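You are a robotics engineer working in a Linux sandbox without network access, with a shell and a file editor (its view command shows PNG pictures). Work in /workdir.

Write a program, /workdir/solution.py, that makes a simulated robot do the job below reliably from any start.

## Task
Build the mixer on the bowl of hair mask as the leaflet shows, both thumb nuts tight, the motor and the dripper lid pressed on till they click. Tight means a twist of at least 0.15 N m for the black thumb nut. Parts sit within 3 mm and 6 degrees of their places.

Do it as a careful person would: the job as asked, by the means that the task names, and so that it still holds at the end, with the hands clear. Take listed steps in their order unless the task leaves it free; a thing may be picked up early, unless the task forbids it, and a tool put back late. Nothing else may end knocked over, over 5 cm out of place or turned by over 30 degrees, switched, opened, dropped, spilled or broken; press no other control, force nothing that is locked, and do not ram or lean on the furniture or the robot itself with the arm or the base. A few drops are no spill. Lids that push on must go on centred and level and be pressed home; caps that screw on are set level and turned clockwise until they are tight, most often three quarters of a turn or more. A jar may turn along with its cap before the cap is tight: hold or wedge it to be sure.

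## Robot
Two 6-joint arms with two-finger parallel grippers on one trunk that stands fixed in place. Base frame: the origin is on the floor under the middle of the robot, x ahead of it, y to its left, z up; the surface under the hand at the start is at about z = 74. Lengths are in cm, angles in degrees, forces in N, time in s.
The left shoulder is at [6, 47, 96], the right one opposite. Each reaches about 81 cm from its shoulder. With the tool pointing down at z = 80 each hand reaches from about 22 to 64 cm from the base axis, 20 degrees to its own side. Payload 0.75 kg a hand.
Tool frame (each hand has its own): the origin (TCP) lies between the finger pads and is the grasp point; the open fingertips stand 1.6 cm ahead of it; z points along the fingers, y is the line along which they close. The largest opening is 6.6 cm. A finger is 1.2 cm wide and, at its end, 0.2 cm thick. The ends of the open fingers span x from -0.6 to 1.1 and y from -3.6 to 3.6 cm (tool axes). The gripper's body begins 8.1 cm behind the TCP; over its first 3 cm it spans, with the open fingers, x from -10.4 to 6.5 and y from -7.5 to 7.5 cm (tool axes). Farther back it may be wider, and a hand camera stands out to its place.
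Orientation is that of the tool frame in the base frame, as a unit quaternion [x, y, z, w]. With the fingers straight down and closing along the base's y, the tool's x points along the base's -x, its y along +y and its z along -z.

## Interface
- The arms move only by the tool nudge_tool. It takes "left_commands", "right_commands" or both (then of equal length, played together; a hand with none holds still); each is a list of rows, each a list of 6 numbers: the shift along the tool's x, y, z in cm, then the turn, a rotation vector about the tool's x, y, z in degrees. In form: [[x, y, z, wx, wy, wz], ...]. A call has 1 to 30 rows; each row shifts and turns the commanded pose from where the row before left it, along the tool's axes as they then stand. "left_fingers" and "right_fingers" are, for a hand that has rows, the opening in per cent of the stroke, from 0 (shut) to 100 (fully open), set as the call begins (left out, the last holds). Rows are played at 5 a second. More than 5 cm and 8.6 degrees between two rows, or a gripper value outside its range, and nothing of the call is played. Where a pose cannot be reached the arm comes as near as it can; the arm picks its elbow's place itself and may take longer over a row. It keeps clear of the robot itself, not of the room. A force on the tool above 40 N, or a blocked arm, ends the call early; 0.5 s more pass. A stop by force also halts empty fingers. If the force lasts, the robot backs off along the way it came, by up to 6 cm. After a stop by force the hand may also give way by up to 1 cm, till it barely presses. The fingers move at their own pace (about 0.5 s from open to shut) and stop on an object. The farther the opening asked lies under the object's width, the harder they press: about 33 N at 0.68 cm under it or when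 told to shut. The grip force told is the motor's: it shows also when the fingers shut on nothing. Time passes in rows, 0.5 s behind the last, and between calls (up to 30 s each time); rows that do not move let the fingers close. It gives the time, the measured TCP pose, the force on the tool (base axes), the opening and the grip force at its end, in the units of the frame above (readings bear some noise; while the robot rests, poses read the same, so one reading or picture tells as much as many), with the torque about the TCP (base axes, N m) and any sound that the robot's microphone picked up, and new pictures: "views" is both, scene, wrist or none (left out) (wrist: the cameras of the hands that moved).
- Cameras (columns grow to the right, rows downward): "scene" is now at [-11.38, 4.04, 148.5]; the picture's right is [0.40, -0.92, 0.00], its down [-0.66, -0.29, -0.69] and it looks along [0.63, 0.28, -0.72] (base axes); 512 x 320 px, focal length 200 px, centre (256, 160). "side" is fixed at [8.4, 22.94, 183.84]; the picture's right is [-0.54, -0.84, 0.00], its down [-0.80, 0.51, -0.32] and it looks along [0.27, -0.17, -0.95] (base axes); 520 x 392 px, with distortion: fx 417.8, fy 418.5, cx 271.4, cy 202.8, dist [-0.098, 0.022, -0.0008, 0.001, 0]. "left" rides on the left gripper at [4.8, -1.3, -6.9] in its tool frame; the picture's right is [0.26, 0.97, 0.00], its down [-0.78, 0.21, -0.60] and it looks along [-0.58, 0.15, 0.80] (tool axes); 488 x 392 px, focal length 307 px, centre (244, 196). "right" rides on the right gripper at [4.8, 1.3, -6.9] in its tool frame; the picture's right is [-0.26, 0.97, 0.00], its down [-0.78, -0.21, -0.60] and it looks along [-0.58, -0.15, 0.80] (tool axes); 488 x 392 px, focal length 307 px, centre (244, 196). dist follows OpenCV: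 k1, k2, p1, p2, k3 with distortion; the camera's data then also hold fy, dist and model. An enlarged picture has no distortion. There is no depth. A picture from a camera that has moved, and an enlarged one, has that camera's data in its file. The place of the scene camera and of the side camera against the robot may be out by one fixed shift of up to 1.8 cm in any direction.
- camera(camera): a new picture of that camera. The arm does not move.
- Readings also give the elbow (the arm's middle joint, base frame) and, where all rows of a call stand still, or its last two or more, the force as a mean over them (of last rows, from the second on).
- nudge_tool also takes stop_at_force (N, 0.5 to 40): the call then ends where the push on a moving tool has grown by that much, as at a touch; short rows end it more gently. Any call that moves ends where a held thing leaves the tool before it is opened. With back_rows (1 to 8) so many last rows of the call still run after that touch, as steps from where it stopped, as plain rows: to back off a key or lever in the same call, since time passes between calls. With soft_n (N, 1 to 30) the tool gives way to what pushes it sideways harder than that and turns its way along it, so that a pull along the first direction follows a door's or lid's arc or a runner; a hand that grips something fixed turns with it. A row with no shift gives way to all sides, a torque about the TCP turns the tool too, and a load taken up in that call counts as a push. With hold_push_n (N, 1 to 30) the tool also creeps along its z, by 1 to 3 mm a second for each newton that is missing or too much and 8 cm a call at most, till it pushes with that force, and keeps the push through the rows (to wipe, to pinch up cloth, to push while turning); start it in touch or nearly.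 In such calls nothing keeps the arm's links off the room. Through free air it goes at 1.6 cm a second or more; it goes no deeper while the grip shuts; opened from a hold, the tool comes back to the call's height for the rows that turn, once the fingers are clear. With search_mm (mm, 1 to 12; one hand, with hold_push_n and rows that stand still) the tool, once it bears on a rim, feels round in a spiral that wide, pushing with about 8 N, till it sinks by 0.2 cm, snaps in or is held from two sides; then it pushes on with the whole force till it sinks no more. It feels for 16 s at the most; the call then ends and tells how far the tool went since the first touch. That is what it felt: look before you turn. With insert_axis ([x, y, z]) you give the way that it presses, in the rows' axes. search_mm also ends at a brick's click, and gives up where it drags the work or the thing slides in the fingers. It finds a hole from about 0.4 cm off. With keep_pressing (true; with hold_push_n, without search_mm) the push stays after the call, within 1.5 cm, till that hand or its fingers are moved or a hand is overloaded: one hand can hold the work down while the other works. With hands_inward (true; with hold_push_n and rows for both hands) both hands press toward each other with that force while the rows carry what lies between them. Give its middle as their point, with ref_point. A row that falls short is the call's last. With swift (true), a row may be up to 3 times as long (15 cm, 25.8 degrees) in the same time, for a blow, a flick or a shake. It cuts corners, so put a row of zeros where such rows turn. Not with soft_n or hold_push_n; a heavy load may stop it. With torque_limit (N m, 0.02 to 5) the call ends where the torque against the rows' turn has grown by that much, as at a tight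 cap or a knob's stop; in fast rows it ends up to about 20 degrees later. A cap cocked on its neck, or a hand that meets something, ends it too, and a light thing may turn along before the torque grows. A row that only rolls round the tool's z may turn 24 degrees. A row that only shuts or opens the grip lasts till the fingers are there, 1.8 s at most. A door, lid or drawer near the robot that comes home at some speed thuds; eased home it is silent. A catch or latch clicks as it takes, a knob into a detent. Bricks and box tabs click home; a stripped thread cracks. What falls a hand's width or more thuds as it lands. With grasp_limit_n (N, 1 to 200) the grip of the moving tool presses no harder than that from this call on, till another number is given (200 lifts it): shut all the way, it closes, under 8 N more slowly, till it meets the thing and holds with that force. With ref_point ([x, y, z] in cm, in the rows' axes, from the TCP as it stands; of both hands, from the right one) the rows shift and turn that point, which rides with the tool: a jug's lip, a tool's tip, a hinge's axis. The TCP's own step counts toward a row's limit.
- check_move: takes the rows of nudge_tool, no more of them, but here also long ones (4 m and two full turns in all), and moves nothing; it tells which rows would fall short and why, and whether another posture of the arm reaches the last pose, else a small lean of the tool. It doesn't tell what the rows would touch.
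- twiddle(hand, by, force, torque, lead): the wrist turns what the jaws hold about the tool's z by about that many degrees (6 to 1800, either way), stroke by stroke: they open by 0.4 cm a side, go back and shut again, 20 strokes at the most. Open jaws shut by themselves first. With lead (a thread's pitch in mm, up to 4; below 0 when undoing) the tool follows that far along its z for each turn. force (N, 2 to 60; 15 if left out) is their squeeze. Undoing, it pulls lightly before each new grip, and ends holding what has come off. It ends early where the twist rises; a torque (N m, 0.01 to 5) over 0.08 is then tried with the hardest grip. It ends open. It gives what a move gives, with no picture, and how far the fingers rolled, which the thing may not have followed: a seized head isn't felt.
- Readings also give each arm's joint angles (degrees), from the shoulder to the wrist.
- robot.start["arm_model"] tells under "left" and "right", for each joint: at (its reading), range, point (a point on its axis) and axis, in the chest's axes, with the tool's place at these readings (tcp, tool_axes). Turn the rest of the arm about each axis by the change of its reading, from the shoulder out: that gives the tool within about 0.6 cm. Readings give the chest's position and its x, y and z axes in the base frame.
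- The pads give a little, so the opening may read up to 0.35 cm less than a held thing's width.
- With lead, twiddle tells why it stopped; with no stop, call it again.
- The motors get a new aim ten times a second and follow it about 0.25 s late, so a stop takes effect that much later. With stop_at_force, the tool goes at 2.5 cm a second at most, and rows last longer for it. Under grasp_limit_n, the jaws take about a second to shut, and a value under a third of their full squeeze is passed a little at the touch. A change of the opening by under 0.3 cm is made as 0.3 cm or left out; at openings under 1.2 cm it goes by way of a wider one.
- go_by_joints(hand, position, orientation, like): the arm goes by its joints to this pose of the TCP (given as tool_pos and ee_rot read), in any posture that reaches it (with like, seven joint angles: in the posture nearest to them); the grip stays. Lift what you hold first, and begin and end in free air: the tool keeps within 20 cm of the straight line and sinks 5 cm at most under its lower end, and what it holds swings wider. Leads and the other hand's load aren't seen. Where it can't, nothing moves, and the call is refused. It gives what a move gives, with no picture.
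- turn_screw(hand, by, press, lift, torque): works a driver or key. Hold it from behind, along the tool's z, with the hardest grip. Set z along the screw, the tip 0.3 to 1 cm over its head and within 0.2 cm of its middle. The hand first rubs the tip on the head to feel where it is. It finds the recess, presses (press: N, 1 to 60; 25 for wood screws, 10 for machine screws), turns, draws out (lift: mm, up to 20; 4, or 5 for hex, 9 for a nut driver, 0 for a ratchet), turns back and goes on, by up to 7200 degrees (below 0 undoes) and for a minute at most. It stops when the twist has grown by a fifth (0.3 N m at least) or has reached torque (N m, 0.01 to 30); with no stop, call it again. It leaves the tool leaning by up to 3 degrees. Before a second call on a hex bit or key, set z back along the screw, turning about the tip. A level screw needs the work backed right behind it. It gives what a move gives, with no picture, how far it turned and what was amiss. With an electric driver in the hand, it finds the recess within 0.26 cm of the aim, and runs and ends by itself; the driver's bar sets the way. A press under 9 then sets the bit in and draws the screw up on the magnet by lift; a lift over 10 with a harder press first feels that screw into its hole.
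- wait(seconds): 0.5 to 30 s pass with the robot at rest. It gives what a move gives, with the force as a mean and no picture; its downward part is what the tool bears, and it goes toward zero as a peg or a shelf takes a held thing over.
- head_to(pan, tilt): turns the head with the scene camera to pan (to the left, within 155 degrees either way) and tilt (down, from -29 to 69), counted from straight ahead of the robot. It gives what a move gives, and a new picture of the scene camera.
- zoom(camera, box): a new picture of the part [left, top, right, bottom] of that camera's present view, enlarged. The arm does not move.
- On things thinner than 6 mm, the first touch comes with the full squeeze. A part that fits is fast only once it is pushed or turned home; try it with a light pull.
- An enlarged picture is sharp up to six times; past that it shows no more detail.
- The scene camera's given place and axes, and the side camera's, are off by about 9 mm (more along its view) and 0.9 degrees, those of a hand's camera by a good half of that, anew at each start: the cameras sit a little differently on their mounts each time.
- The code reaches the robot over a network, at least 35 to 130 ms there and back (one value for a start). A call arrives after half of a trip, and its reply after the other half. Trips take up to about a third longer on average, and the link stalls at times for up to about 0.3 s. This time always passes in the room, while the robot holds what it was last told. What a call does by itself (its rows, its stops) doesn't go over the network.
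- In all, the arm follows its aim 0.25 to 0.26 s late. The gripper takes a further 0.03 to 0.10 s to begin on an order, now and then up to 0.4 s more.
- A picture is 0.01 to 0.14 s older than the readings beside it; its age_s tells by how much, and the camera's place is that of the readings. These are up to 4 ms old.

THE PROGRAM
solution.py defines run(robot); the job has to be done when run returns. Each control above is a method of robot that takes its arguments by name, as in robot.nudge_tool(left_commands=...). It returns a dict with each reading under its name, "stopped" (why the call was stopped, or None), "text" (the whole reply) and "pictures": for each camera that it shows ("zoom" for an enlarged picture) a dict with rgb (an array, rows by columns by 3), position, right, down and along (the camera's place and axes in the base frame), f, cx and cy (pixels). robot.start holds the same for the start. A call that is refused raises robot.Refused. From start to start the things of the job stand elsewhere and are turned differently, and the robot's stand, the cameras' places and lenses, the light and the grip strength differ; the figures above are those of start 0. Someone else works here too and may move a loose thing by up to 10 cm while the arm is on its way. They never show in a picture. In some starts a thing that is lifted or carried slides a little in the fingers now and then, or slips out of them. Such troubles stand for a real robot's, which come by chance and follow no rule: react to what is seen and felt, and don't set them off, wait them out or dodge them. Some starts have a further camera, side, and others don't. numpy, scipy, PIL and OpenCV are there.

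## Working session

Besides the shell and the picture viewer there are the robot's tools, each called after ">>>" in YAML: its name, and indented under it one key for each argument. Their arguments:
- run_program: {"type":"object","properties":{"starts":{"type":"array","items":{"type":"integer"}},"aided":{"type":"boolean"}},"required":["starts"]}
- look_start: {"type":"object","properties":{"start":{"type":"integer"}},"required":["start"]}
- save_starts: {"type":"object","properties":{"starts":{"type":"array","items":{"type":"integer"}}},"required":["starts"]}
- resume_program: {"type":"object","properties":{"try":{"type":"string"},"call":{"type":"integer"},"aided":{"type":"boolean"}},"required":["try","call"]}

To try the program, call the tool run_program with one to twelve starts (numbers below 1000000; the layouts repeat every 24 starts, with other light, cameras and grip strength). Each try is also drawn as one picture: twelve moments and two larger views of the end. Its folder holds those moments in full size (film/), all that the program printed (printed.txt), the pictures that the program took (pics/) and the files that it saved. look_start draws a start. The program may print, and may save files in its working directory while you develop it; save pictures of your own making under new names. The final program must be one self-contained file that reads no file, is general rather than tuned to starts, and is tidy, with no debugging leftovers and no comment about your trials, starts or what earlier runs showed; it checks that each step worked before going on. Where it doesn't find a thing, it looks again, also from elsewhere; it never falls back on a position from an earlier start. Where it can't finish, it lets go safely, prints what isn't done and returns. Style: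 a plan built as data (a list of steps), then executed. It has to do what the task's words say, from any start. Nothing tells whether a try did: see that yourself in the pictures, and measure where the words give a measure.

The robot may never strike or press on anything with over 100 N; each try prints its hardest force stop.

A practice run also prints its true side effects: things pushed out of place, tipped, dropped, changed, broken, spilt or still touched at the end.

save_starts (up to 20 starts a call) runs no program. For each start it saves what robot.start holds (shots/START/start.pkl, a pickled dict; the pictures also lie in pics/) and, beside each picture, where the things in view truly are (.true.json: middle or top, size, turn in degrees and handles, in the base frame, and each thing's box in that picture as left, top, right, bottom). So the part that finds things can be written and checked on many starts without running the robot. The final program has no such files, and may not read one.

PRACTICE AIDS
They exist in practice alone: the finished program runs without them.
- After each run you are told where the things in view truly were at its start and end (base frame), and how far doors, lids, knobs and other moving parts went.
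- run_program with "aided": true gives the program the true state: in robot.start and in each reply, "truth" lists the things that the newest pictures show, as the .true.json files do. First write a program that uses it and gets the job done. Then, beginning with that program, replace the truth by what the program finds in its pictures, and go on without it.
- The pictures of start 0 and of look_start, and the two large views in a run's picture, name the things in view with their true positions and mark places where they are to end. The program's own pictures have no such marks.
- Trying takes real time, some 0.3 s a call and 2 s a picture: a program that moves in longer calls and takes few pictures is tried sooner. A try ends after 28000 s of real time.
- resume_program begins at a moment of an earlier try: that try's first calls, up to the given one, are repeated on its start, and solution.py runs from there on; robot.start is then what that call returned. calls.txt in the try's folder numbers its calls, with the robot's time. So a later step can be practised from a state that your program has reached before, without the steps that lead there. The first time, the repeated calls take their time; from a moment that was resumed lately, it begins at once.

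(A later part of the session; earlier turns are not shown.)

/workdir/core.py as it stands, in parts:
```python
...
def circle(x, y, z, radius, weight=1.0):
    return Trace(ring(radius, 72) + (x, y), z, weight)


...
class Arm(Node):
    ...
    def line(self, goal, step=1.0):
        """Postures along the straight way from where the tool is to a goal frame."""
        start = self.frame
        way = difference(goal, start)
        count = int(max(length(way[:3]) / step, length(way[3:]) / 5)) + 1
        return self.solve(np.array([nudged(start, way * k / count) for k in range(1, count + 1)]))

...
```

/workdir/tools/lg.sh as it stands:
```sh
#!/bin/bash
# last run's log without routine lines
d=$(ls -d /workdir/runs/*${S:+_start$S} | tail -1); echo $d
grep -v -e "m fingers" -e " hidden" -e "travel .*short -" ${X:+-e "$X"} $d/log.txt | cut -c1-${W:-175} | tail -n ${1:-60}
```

```bash
cd /workdir; W=150 tools/lg.sh 450 | grep -v -e "fingers" -e "  m [lr] " -e settle -e "press 7" -e "roll 31[0-9] at 15"
```

```text
/workdir/runs/034_start0
 525    ! nudge_tool stopped in row 15 (left hand): the torque grew by the amount asked; the commanded pose is now the measured one []
 526    tighten at 154 T 0.17 F 2 ('l lid', [46.5, 19.0, 84.7], 79.0, 0)
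 527    tighten at 156 T 0.25 F 2 ('l lid', [46.5, 19.0, 84.7], 79.0, 0)
 528    tighten at 159 T 0.31 F 7 ('l lid', [46.5, 18.9, 84.7], 77.0, 0)
 529    tighten at 162 T 0.32 F 4 ('l lid', [46.5, 18.9, 84.7], 77.0, 0)
 530    tighten at 165 T 0.34 F 8 ('l lid', [46.5, 18.9, 84.7], 76.0, 0)
 531    tighten at 169 T 0.18 F 8 ('l lid', [46.5, 18.9, 84.7], 76.0, 0)
 536 CHECKPOINT nut 1 call 536 real 459 cpu 1
 539   m FAIL l lid score 0.27 seen 207 step [-0.34  0.07 -0.05 -0.05  0.79 -0.01] chi 25 true [ 0.46 -0.02  0.02] tilt 0.3/0
 544 PICK right thumb nut pitch -30 w 2.18 at [ 55.81 -14.74  75.82]
 555 STAGE right [37.5 -0.5 74.8]
 567 PICK left thumb nut pitch 0 w 2.18 at [37.48 -0.35 75.79]
 576 FIT left thumb nut 2 pitch 0
 631    ! nudge_tool stopped in row 15 (left hand): the torque grew by the amount asked; the commanded pose is now the measured one []
 632    tighten at 154 T 0.26 F 1 ('l lid', [46.8, 18.8, 84.7], 73.0, 0)
 633    tighten at 157 T 0.24 F 4 ('l lid', [46.8, 18.8, 84.7], 72.0, 0)
 634    tighten at 160 T 0.31 F 6 ('l lid', [46.8, 18.8, 84.7], 72.0, 0)
 635    tighten at 163 T 0.31 F 7 ('l lid', [46.8, 18.8, 84.7], 72.0, 0)
 636    tighten at 166 T 0.36 F 9 ('l lid', [46.8, 18.8, 84.7], 72.0, 0)
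 641 CHECKPOINT nut 2 call 641 real 1015 cpu 6
 647   m FAIL r motor score 0.08 seen 190 step [ 0.14  0.3  -0.   13.21 -9.71 -1.68] chi 13 true [-0.68 -1.68  0.02] tilt 90.0/90
 649 PICK right motor pitch -105 w 4.4 at [ 48.13 -21.54  77.1 ]
 657 PASS right [0, 0, 15, 15, -15, -15, -15, -15]
 658  travel left [ 60.  15.  67.  -0.  59. -86.] short 0.1
 670 FIT left motor pitch 0
 681   sink to 1.60 at 1.52 aside [0. 0.] off [-0.04 -0.07 -0.   -0.02 -0.16 -0.23] F [13.4, -8.4, 0.7] gap 4.33
 682   sink to 1.40 at 1.45 aside [0. 0.] off [ 0.02 -0.07  0.   -0.24 -0.11  0.13] F [-9.2, 6.5, -0.5] gap 4.33
 683   sink to 1.20 at 1.15 aside [0. 0.] off [-0.    0.03 -0.    0.01 -0.05  0.14] F [-3.5, 2.1, -0.7] gap 4.33
 684   sink to 1.00 at 1.12 aside [0. 0.] off [-0.    0.05 -0.    0.01 -0.05  0.14] F [0.1, -0.9, 1.9] gap 4.33
 685   sink to 0.80 at 0.90 aside [0. 0.] off [ 0.01  0.03 -0.    0.04  0.06  0.15] F [0.3, -0.9, 3.0] gap 4.33
 686   sink to 0.60 at 0.64 aside [0. 0.] off [0.03 0.02 0.   0.04 0.06 0.16] F [-0.9, -0.3, 1.5] gap 4.33
 687   sink to 0.40 at 0.48 aside [0. 0.] off [ 0.08 -0.07  0.    0.01 -0.06 -0.06] F [0.8, 0.1, 1.7] gap 4.33
 688   sink to 0.20 at 0.27 aside [0. 0.] off [ 0.04 -0.08  0.   -0.12 -0.14 -0.04] F [1.7, -1.6, 2.2] gap 4.33
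 689   sink to 0.00 at 0.19 aside [0. 0.] off [ 0.06 -0.07  0.   -0.26 -0.23 -0.04] F [4.2, -2.3, 6.7] gap 4.33
 690   sink to -0.20 at 0.19 aside [0. 0.] off [ 0.09 -0.06  0.   -0.06 -0.39  0.29] F [0.7, -0.8, 8.1] gap 4.33
 691   sink to -0.40 at 0.18 aside [0. 0.] off [ 0.08 -0.07  0.   -0.29 -0.34  0.3 ] F [2.4, -1.4, 9.9] gap 4.33
 692   sink to -0.60 at 0.17 aside [0. 0.] off [ 0.13 -0.1   0.   -0.45 -0.53  0.3 ] F [2.1, -2.3, 14.8] gap 4.33
 692 CHECKPOINT motor down call 692 real 1134 cpu 10
 697 CHECKPOINT motor call 697 real 1147 cpu 10
 697  travel left [ 19.  36.  55.  26. 103.  25.] short 0.2
 703 PICK left dripper pitch 45 w 3.8 at [57.83  2.24 77.05]
 711 PASS left [-135, -135, 135, 135, -150, -150, -150, -150]
 727 PASS right [0, 0, 0, 0, 0, 0, 15, 15]
 741 FIT left dripper pitch 0
 748   sink to 1.05 at 1.17 aside [0. 0.] off [ 0.1  -0.06 -0.   -0.07  0.04  0.02] F [12.6, -8.2, 1.9] gap 3.66
 749   sink to 0.60 at 0.62 aside [0. 0.] off [-0.03 -0.03 -0.    0.05  0.05  0.05] F [14.2, -9.2, 0.0] gap 3.66
 750   sink to 0.15 at 0.01 aside [0. 0.] off [-0.06 -0.01 -0.    0.05  0.16  0.07] F [-13.4, 8.3, 0.2] gap 3.66
 751   sink to -0.25 at 0.00 aside [0. 0.] off [-0.   -0.04 -0.    0.05  0.04  0.07] F [-0.2, 0.1, 7.5] gap 3.66
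 756 CHECKPOINT dripper call 756 real 1258 cpu 13
 763 PICK right dripper lid pitch -30 w 4.0 at [ 60.63 -12.13  75.56]
 770   moved dripper lid [60.6, -12.1, 75.5] -97.0 -> [60.5, -12.0, 77.9] -97.0
 771 STAGE right [34.5 -0.5 74.8]
 772   moved dripper lid [60.5, -12.0, 77.9] -97.0 -> [34.6, -0.5, 78.5] -15.0
 774   moved dripper lid [34.6, -0.5, 78.5] -15.0 -> [34.5, -0.5, 76.1] -15.0
 775   moved dripper lid [34.5, -0.5, 76.1] -15.0 -> [34.5, -0.4, 75.6] -15.0
 782 PICK left dripper lid pitch 0 w 4.0 at [34.57 -0.33 75.55]
 791   moved dripper lid [34.5, -0.4, 75.6] -15.0 -> [34.6, -0.1, 78.0] -15.0
 792 FIT left dripper lid pitch 0
 804   sink to 0.50 at 0.80 aside [0. 0.] off [ 0.05 -0.14  0.   -0.48 -0.1   0.2 ] F [4.4, -1.6, 3.4] gap 3.77
 805   sink to 0.30 at 0.44 aside [0. 0.] off [ 0.05 -0.06  0.   -0.2  -0.33 -0.04] F [-5.6, 3.4, -1.5] gap 3.77
 806   sink to 0.10 at 0.20 aside [0. 0.] off [-0.06 -0.01 -0.   -0.12 -0.12 -0.03] F [11.1, -8.2, 5.9] gap 3.77
 807   sink to -0.10 at 0.33 aside [0. 0.] off [-0.   -0.09  0.   -0.27 -0.18 -0.04] F [-10.5, 7.2, -0.8] gap 3.77
 808   sink to -0.30 at 0.23 aside [0. 0.] off [ 0.03 -0.09  0.   -0.37 -0.14 -0.29] F [-16.2, 11.1, 1.0] gap 3.77
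 809   sink to -0.50 at 0.20 aside [0. 0.] off [ 0.1  -0.12  0.   -0.5  -0.46  0.19] F [-2.9, 1.6, 8.2] gap 3.77
 810   sink to -0.70 at 0.20 aside [0. 0.] off [ 0.14 -0.15  0.   -0.47 -0.72 -0.17] F [5.0, -3.5, 10.5] gap 3.77
 810 CHECKPOINT dripper lid down call 810 real 1389 cpu 17
 815 CHECKPOINT dripper lid call 815 real 1401 cpu 17
 822 PICK right drip pin pitch -75 w 1.5 at [ 57.31 -18.09  78.69]
 830 FIT right drip pin pitch -78
 831    ! nudge_tool stopped in row 7 (right hand): the held thing left the tool; the commanded pose is now the measured one []
```

```bash
cd /workdir; cat > tools/servo.py <<'E'
import json,glob,sys,numpy as np
np.set_printoptions(precision=2,suppress=True,linewidth=200)
D=[json.loads(l) for f in sorted(glob.glob('runs/0*_start0/servo.jsonl')) for l in open(f)]
D=[d for d in D if d['free'] and not d['stop']]
print(len(D))
import matplotlib; matplotlib.use('Agg'); import matplotlib.pyplot as plt
fig,ax=plt.subplots(2,3,figsize=(13,8))
for j in range(6):
    a=ax.flat[j]
    for side,c in(('left','b'),('right','r')):
        E=[d for d in D if d['side']==side and len(d['path'])<3 and np.abs(np.array(d['path'][-1])-d['q0']).max()<3]
        x=[d['aim'][j]-d['q0'][j] for d in E]; y=[d['q'][j]-d['q0'][j] for d in E]
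        a.plot(x,y,c+'.',ms=3)
    r=2.5 if j in(1,2) else 1.2
    a.set_xlim(-r,r); a.set_ylim(-r,r); a.grid(); a.set_title('j%d moved vs aim-q0'%j); a.plot([-r,r],[-r,r],'k',lw=.5)
plt.tight_layout(); plt.savefig('/tmp/a.png',dpi=80)
E
python3 tools/servo.py
```

```text
517Traceback (most recent call last):
  File "/workdir/tools/servo.py", line 6, in <module>
    import matplotlib; matplotlib.use('Agg'); import matplotlib.pyplot as plt
    ^^^^^^^^^^^^^^^^^
ModuleNotFoundError: No module named 'matplotlib'
```

View /tmp/a.png

```text
The path /tmp/a.png does not exist. Please provide a valid path.
```

```bash
cd /workdir; cat > tools/servo.py <<'E'
import json,glob,sys,numpy as np,cv2
np.set_printoptions(precision=2,suppress=True,linewidth=200)
D=[json.loads(l) for f in sorted(glob.glob(sys.argv[1] if len(sys.argv)>1 else 'runs/0*_start0/servo.jsonl')) for l in open(f)]
D=[d for d in D if d['free'] and not d['stop']]
im=np.full((800,1200,3),255,np.uint8)
for j in range(6):
    ox,oy=400*(j%3)+200,400*(j//3)+200; k=190/(2.0 if j in(1,2) else 1.0)
    cv2.line(im,(ox-190,oy),(ox+190,oy),(0,0,0)); cv2.line(im,(ox,oy-190),(ox,oy+190),(0,0,0))
    for t in np.arange(-2,2.1,0.5):
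        if abs(t*k)<191: cv2.line(im,(ox-190,int(oy-t*k)),(ox+190,int(oy-t*k)),(220,220,220)); cv2.putText(im,'%.1f'%t,(ox+2,int(oy-t*k)),0,0.35,(0,0,0))
    cv2.putText(im,'j%d aim-q vs moved'%j,(ox-190,oy-180),0,0.5,(0,0,0))
    for d in D:
        x=np.clip((d['q'][j]-d['q0'][j])*k,-185-np.random.rand()*10,185+np.random.rand()*10); y=(d['aim'][j]-d['q'][j])*k
        if len(d['path'])>1 and abs(x)>180: x=np.sign(d['path'][-1][j]-d['path'][-2][j]+1e-9)*abs(x)
        if abs(y)<190: cv2.circle(im,(int(ox+x),int(oy-y)),2,(255,0,0) if d['side']=='left' else (0,0,255),-1)
cv2.imwrite('/tmp/a.png',im)
E
python3 tools/servo.py
```

```text
(no output)
```

View /tmp/a.png

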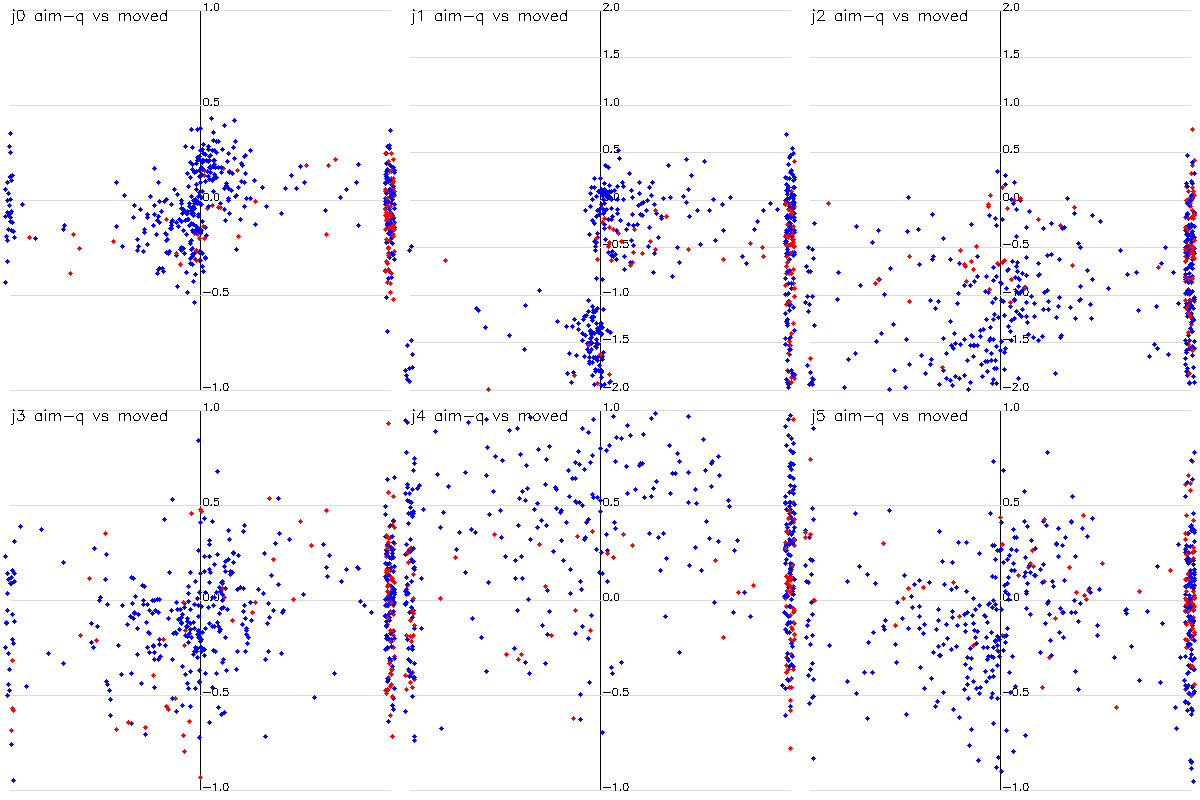

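```bash
cd /workdir; ls; wc -l src/*.py; cat src/a_base.py src/b_solids.py
```

```text
__pycache__
core.py
dev.py
exp0.py
harness.py
kin0.py
pics
runs
shots
solution.py
src
start0
tools
v
  110 src/a_base.py
  199 src/b_solids.py
  137 src/c_parts.py
  165 src/d_view.py
  100 src/e_belief.py
  244 src/f_arm.py
  105 src/g_grips.py
  201 src/h_bench.py
  124 src/i_ways.py
  151 src/j_hands.py
  133 src/k_fit.py
   59 src/m_job.py
 1728 total
from contextlib import suppress
from dataclasses import dataclass, field
from functools import cache
from itertools import product

import cv2
import numpy as np
from scipy.spatial import ConvexHull
from scipy.spatial.transform import Rotation

cv2.setNumThreads(1)

# ---------------------------------------------------------------- frames (cm, degrees)

UP = np.array([0.0, 0.0, 1.0])
TABLE_Z = 74.0
BOARD_Z = 74.8


def turn(axis, degrees):
    """Rotation about x, y or z (0, 1, 2) as a 4 x 4 frame; an array of angles gives a stack."""
    angle = np.radians(degrees)
    frame = np.zeros(np.shape(angle) + (4, 4))
    i, j = (axis + 1) % 3, (axis + 2) % 3
    frame[..., axis, axis] = frame[..., 3, 3] = 1
    frame[..., i, i] = frame[..., j, j] = np.cos(angle)
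    frame[..., j, i] = np.sin(angle)
    frame[..., i, j] = -np.sin(angle)
    return frame


def shift(x=0.0, y=0.0, z=0.0):
    frame = np.eye(4)
    frame[:3, 3] = x, y, z
    return frame


def make_frame(rotation, position):
    frame = np.eye(4)
    frame[:3, :3], frame[:3, 3] = rotation, position
    return frame


def inverse(frame):
    return np.linalg.inv(frame)


def carry(frame, points):
    return np.asarray(points, float) @ frame[:3, :3].T + frame[:3, 3]


def unit(vectors):
    return vectors / np.maximum(np.linalg.norm(vectors, axis=-1, keepdims=True), 1e-12)


def length(vector):
    return float(np.linalg.norm(vector))


def cross(a, b):
    return a[..., [1, 2, 0]] * b[..., [2, 0, 1]] - a[..., [2, 0, 1]] * b[..., [1, 2, 0]]


def rotation_of(vector):
    return cv2.Rodrigues(np.radians(np.asarray(vector, float)))[0]


def vector_of(rotation):
    return Rotation.from_matrix(rotation).as_rotvec(degrees=True)


def turn_between(a, b):
    """The shortest rotation vector that takes direction a to direction b."""
    axis = cross(unit(a), unit(b))
    return unit(axis) * np.degrees(np.arctan2(length(axis), unit(a) @ unit(b)))


def nudged(frame, step, pivot=None):
    """The frame shifted by step[:3] and turned by step[3:] about a pivot, all in outer axes."""
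    pivot = frame[:3, 3] if pivot is None else pivot
    rotation = rotation_of(step[3:])
    return make_frame(rotation @ frame[:3, :3], rotation @ (frame[:3, 3] - pivot) + pivot + step[:3])


def difference(frame, other, point=(0, 0, 0)):
    """Shift of a body point and turn that lead from other to frame."""
    return np.r_[carry(frame, point) - carry(other, point), vector_of(frame[:3, :3] @ other[:3, :3].T)]


def tilt_of(frame):
    return float(np.degrees(np.arccos(np.clip(frame[2, 2], -1, 1))))


def yaw_of(frame):
    return float(np.degrees(np.arctan2(frame[1, 0] - frame[0, 1], frame[0, 0] + frame[1, 1])))


def wrap(degrees, period=360.0):
    return (degrees + period / 2) % period - period / 2


def levelled(frame):
    return shift(*frame[:3, 3]) @ turn(2, yaw_of(frame))


def ring(radius, count, phase=0.0):
    angles = np.radians(phase + np.arange(count) * 360 / count)
    return radius * np.c_[np.cos(angles), np.sin(angles)]


# ---------------------------------------------------------------- solids


def strokes(starts, ends, spacing):
    """Points and directions along straight edges."""
    span = np.linalg.norm(ends - starts, axis=1)
    counts = np.maximum(np.round(span / spacing).astype(int), 1)
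    index = np.repeat(np.arange(len(starts)), counts)
    share = (np.arange(len(index)) - np.repeat(np.cumsum(counts) - counts, counts) + 0.5) / counts[index]
    return starts[index] + share[:, None] * (ends - starts)[index], unit(ends - starts)[index], index


class Lathe:
    """A turned solid. The profile runs anticlockwise through (radius, height, weight of that edge)."""

    def __init__(self, profile, colour, frame=None, outline=1.0):
        profile = np.array(profile, float)
        self.corners, self.weights = profile[:, :2], profile[:, 2]
        self.steps = np.roll(self.corners, -1, 0) - self.corners
        self.walls = (self.corners[:, 0] + np.roll(self.corners[:, 0], -1)) > 1e-6
        self.colour, self.outline = colour, outline
        self.frame = np.eye(4) if frame is None else frame
        self.back = inverse(self.frame)
        self.hull = carry(self.frame, [(*xy, z) for r, z in self.corners for xy in ring(r, 16)])

    def edges(self, eye, spacing):
        eye = carry(self.back, eye)
        found = []
        for (radius, z), weight in zip(self.corners, self.weights):
            if weight > 0:
                xy = ring(1.0, max(int(2 * np.pi * radius / spacing), 12), 7.0)
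                flat = np.zeros(len(xy))
                found.append((np.c_[radius * xy, flat + z], np.c_[-xy[:, 1], xy[:, 0], flat], flat + weight))
        sides = (self.steps[:, 1] > 0.5 * spacing) & self.walls & (self.outline > 0)
        start, step = self.corners[sides], self.steps[sides]
        cosine = (start[:, 0] + step[:, 0] / step[:, 1] * (eye[2] - start[:, 1])) / max(length(eye[:2]), 1e-6)
        seen = np.abs(cosine) < 0.97
        if seen.any():
            start, end = np.tile(start[seen], (2, 1)), np.tile((start + step)[seen], (2, 1))
            angle = np.arctan2(eye[1], eye[0]) + np.r_[np.arccos(cosine[seen]), -np.arccos(cosine[seen])]
            way = np.c_[np.cos(angle), np.sin(angle)]
            points, along, _ = strokes(np.c_[way * start[:, :1], start[:, 1]], np.c_[way * end[:, :1], end[:, 1]], spacing)
            found.append((points, along, np.full(len(points), self.outline)))
        return [(carry(self.frame, p), d @ self.frame[:3, :3].T, w) for p, d, w in found]

    def hit(self, eye, rays):
        """How far along each ray the solid begins."""
        eye, rays = carry(self.back, eye), rays @ self.frame[:3, :3]
        (r, z), (dr, dz) = self.corners[self.walls].T, self.steps[self.walls].T
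        flat = np.abs(dz) < 1e-6
        rise = np.where(np.abs(rays[:, 2:]) < 1e-9, 1e-9, rays[:, 2:])
        a0, b0, c0 = (rays[:, :2] ** 2).sum(1)[:, None], (rays[:, :2] @ eye[:2])[:, None], eye[:2] @ eye[:2]
        t = (z[flat] - eye[2]) / rise
        share = (np.sqrt(np.maximum(a0 * t * t + 2 * b0 * t + c0, 0)) - r[flat]) / dr[flat]
        nearest = np.where((share >= 0) & (share <= 1) & (t > 0), t, np.inf).min(1, initial=np.inf)
        r, z, slope, dz = r[~flat], z[~flat], dr[~flat] / dz[~flat], dz[~flat]
        m, k = r + slope * (eye[2] - z), slope * rise
        a, b, c = a0 - k * k + 1e-12, b0 - m * k, c0 - m * m
        square = b * b - a * c
        root = np.sqrt(np.maximum(square, 0))
        for t in ((-b - root) / a, (-b + root) / a):
            share = (eye[2] + t * rise - z) / dz
            good = (square > 0) & (share >= 0) & (share <= 1) & (t > 0)
            nearest = np.minimum(nearest, np.where(good, t, np.inf).min(1, initial=np.inf))
        return nearest

    def distance(self, points):
        points = carry(self.back, points)
        r = np.hypot(points[:, :1], points[:, 1:2]) - self.corners[self.walls, 0]
        z = points[:, 2:] - self.corners[self.walls, 1]
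        dr, dz = self.steps[self.walls].T
        share = np.clip((r * dr + z * dz) / (dr * dr + dz * dz), 0, 1)
        gap = np.sqrt(((r - share * dr) ** 2 + (z - share * dz) ** 2).min(1))
        crossings = ((z >= 0) != (z >= dz)) & (r < z * dr / np.where(dz == 0, 1, dz))
        return np.where(crossings.sum(1) % 2 == 1, -gap, gap)


class Block:
    """A convex solid round the given corners."""

    def __init__(self, corners, colour, weight=1.0):
        self.hull, self.colour = np.array(corners, float), colour
        hull = ConvexHull(self.hull)
        self.planes = hull.equations[np.unique(hull.equations.round(4), axis=0, return_index=True)[1]]
        ends = [(np.delete(face, k), i, j) for i, face in enumerate(hull.simplices)
                for k, j in enumerate(hull.neighbors[i]) if i < j and hull.equations[i, :3] @ hull.equations[j, :3] < 0.999]
        self.ends = self.hull[np.array([e[0] for e in ends])]
        self.faces = hull.equations[np.array([e[1:] for e in ends])]
        self.weight = weight

    def edges(self, eye, spacing):
        facing = (self.faces @ np.r_[eye, 1] > 0).sum(1)
        if self.weight == 0 or not facing.any():
            return []
        points, along, index = strokes(self.ends[facing > 0, 0], self.ends[facing > 0, 1], spacing)
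        sharp = 1 - (self.faces[:, 0, :3] * self.faces[:, 1, :3]).sum(1)
        return [(points, along, self.weight * np.where(facing == 1, 1, np.minimum(sharp, 1))[facing > 0][index])]

    def hit(self, eye, rays):
        height, closing = self.planes @ np.r_[eye, 1], rays @ self.planes[:, :3].T
        t = -height / np.where(np.abs(closing) < 1e-9, 1e-9, closing)
        enter, leave = np.where(closing < 0, t, 0).max(1), np.where(closing >= 0, t, np.inf).min(1)
        return np.where((enter > 0) & (enter < leave), enter, np.inf)

    def distance(self, points):
        return (points @ self.planes[:, :3].T + self.planes[:, 3]).max(1)


class Trace:
    """Edges without a body: a closed line of corners at some height, or a circle."""

    colour = None

    def __init__(self, outline, z, weight=1.0, keep=None):
        self.hull = np.c_[outline, np.full(len(outline), z)]
        self.keep = np.arange(len(outline)) if keep is None else np.array(keep)
        self.weight = weight

    def edges(self, eye, spacing):
        starts, ends = self.hull[self.keep], np.roll(self.hull, -1, 0)[self.keep]
        points, along, _ = strokes(starts, ends, spacing)
        stride = max(int(len(points) * spacing / np.linalg.norm(ends - starts, axis=1).sum()), 1)
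        stride -= 1 - stride % 2
        return [(points[::stride], along[::stride], np.full(len(points[::stride]), self.weight))]


class Bore(Trace):
    """A round hole in a level face; rims are (radius, depth, weight), from the face down."""

    def __init__(self, x, y, z, rims):
        super().__init__(ring(rims[0][0], 8) + (x, y), z)
        self.middle, self.rims = np.array([x, y, z]), rims

    def edges(self, eye, spacing):
        eye, found = eye - self.middle, []
        for k, (radius, depth, weight) in enumerate(self.rims if eye[2] > 0 else ()):
            xy = ring(1.0, max(int(2 * np.pi * radius / spacing), 12), 7.0)
            points = np.c_[radius * xy, np.full(len(xy), -depth)]
            keep = np.ones(len(xy), bool)
            for wide, level, _ in self.rims[:k]:
                keep &= np.linalg.norm(points[:, :2] + (eye - points)[:, :2] * (depth - level) / (eye[2] + depth), axis=1) < wide
            points = points + (eye - points) * depth / (eye[2] + depth) + self.middle
            found.append((points[keep], np.c_[-xy[:, 1], xy[:, 0], 0 * xy[:, 0]][keep], np.full(keep.sum(), weight)))
        return found


def circle(x, y, z, radius, weight=1.0):
    return Trace(ring(radius, 72) + (x, y), z, weight)


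def prism(outline, low, high, colour, weight=1.0):
    return Block([(*xy, z) for xy in outline for z in (low, high)], colour, weight)


def box(x, y, z, colour=None, weight=1.0):
    return Block([(a, b, c) for a in x for b in y for c in z], colour, weight)


def rod(start, end, radius, colour, outline=1.0):
    way = np.subtract(end, start)
    frame = make_frame(rotation_of(turn_between(UP, way)), start)
    return Lathe([(0, 0, 0), (radius, 0, 0), (radius, length(way), 0), (0, length(way), 0)], colour, frame, outline)


class Shape:
    """Solids and traces that make up one rigid thing. Glass solids hide nothing."""

    def __init__(self, *pieces):
        self.pieces = pieces
        self.solids = [p for p in pieces if not isinstance(p, Trace)]
        self.opaque = [p for p in self.solids if p.colour != "glass"]
        self.hull = np.vstack([p.hull for p in pieces])
        self.centre = (self.hull.min(0) + self.hull.max(0)) / 2
        self.half = np.ptp(self.hull, axis=0) / 2
        self.radius = float(np.linalg.norm(self.hull - self.centre, axis=1).max())

    def edges(self, eye, spacing):
        found = [e for piece in self.pieces for e in piece.edges(eye, spacing)]
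        return [np.concatenate(column) for column in zip(*found)]

    def hit(self, eye, rays):
        return np.array([solid.hit(eye, rays) for solid in self.opaque]).reshape(-1, len(rays))

    def distance(self, points):
        return np.min([solid.distance(points) for solid in self.solids], axis=0)


def depth_along(bodies, eye, rays):
    """How far each ray runs before it meets one of the (shape, frame) bodies."""
    depth = np.full(len(rays), np.inf)
    for shape, frame in bodies:
        centre = carry(frame, shape.centre) - eye
        near = centre @ centre - np.maximum(rays @ centre, 0) ** 2 < shape.radius ** 2
        if near.any():
            found = shape.hit(carry(inverse(frame), eye), rays[near] @ frame[:3, :3]).min(0, initial=np.inf)
            depth[near] = np.minimum(depth[near], found)
    return depth
```

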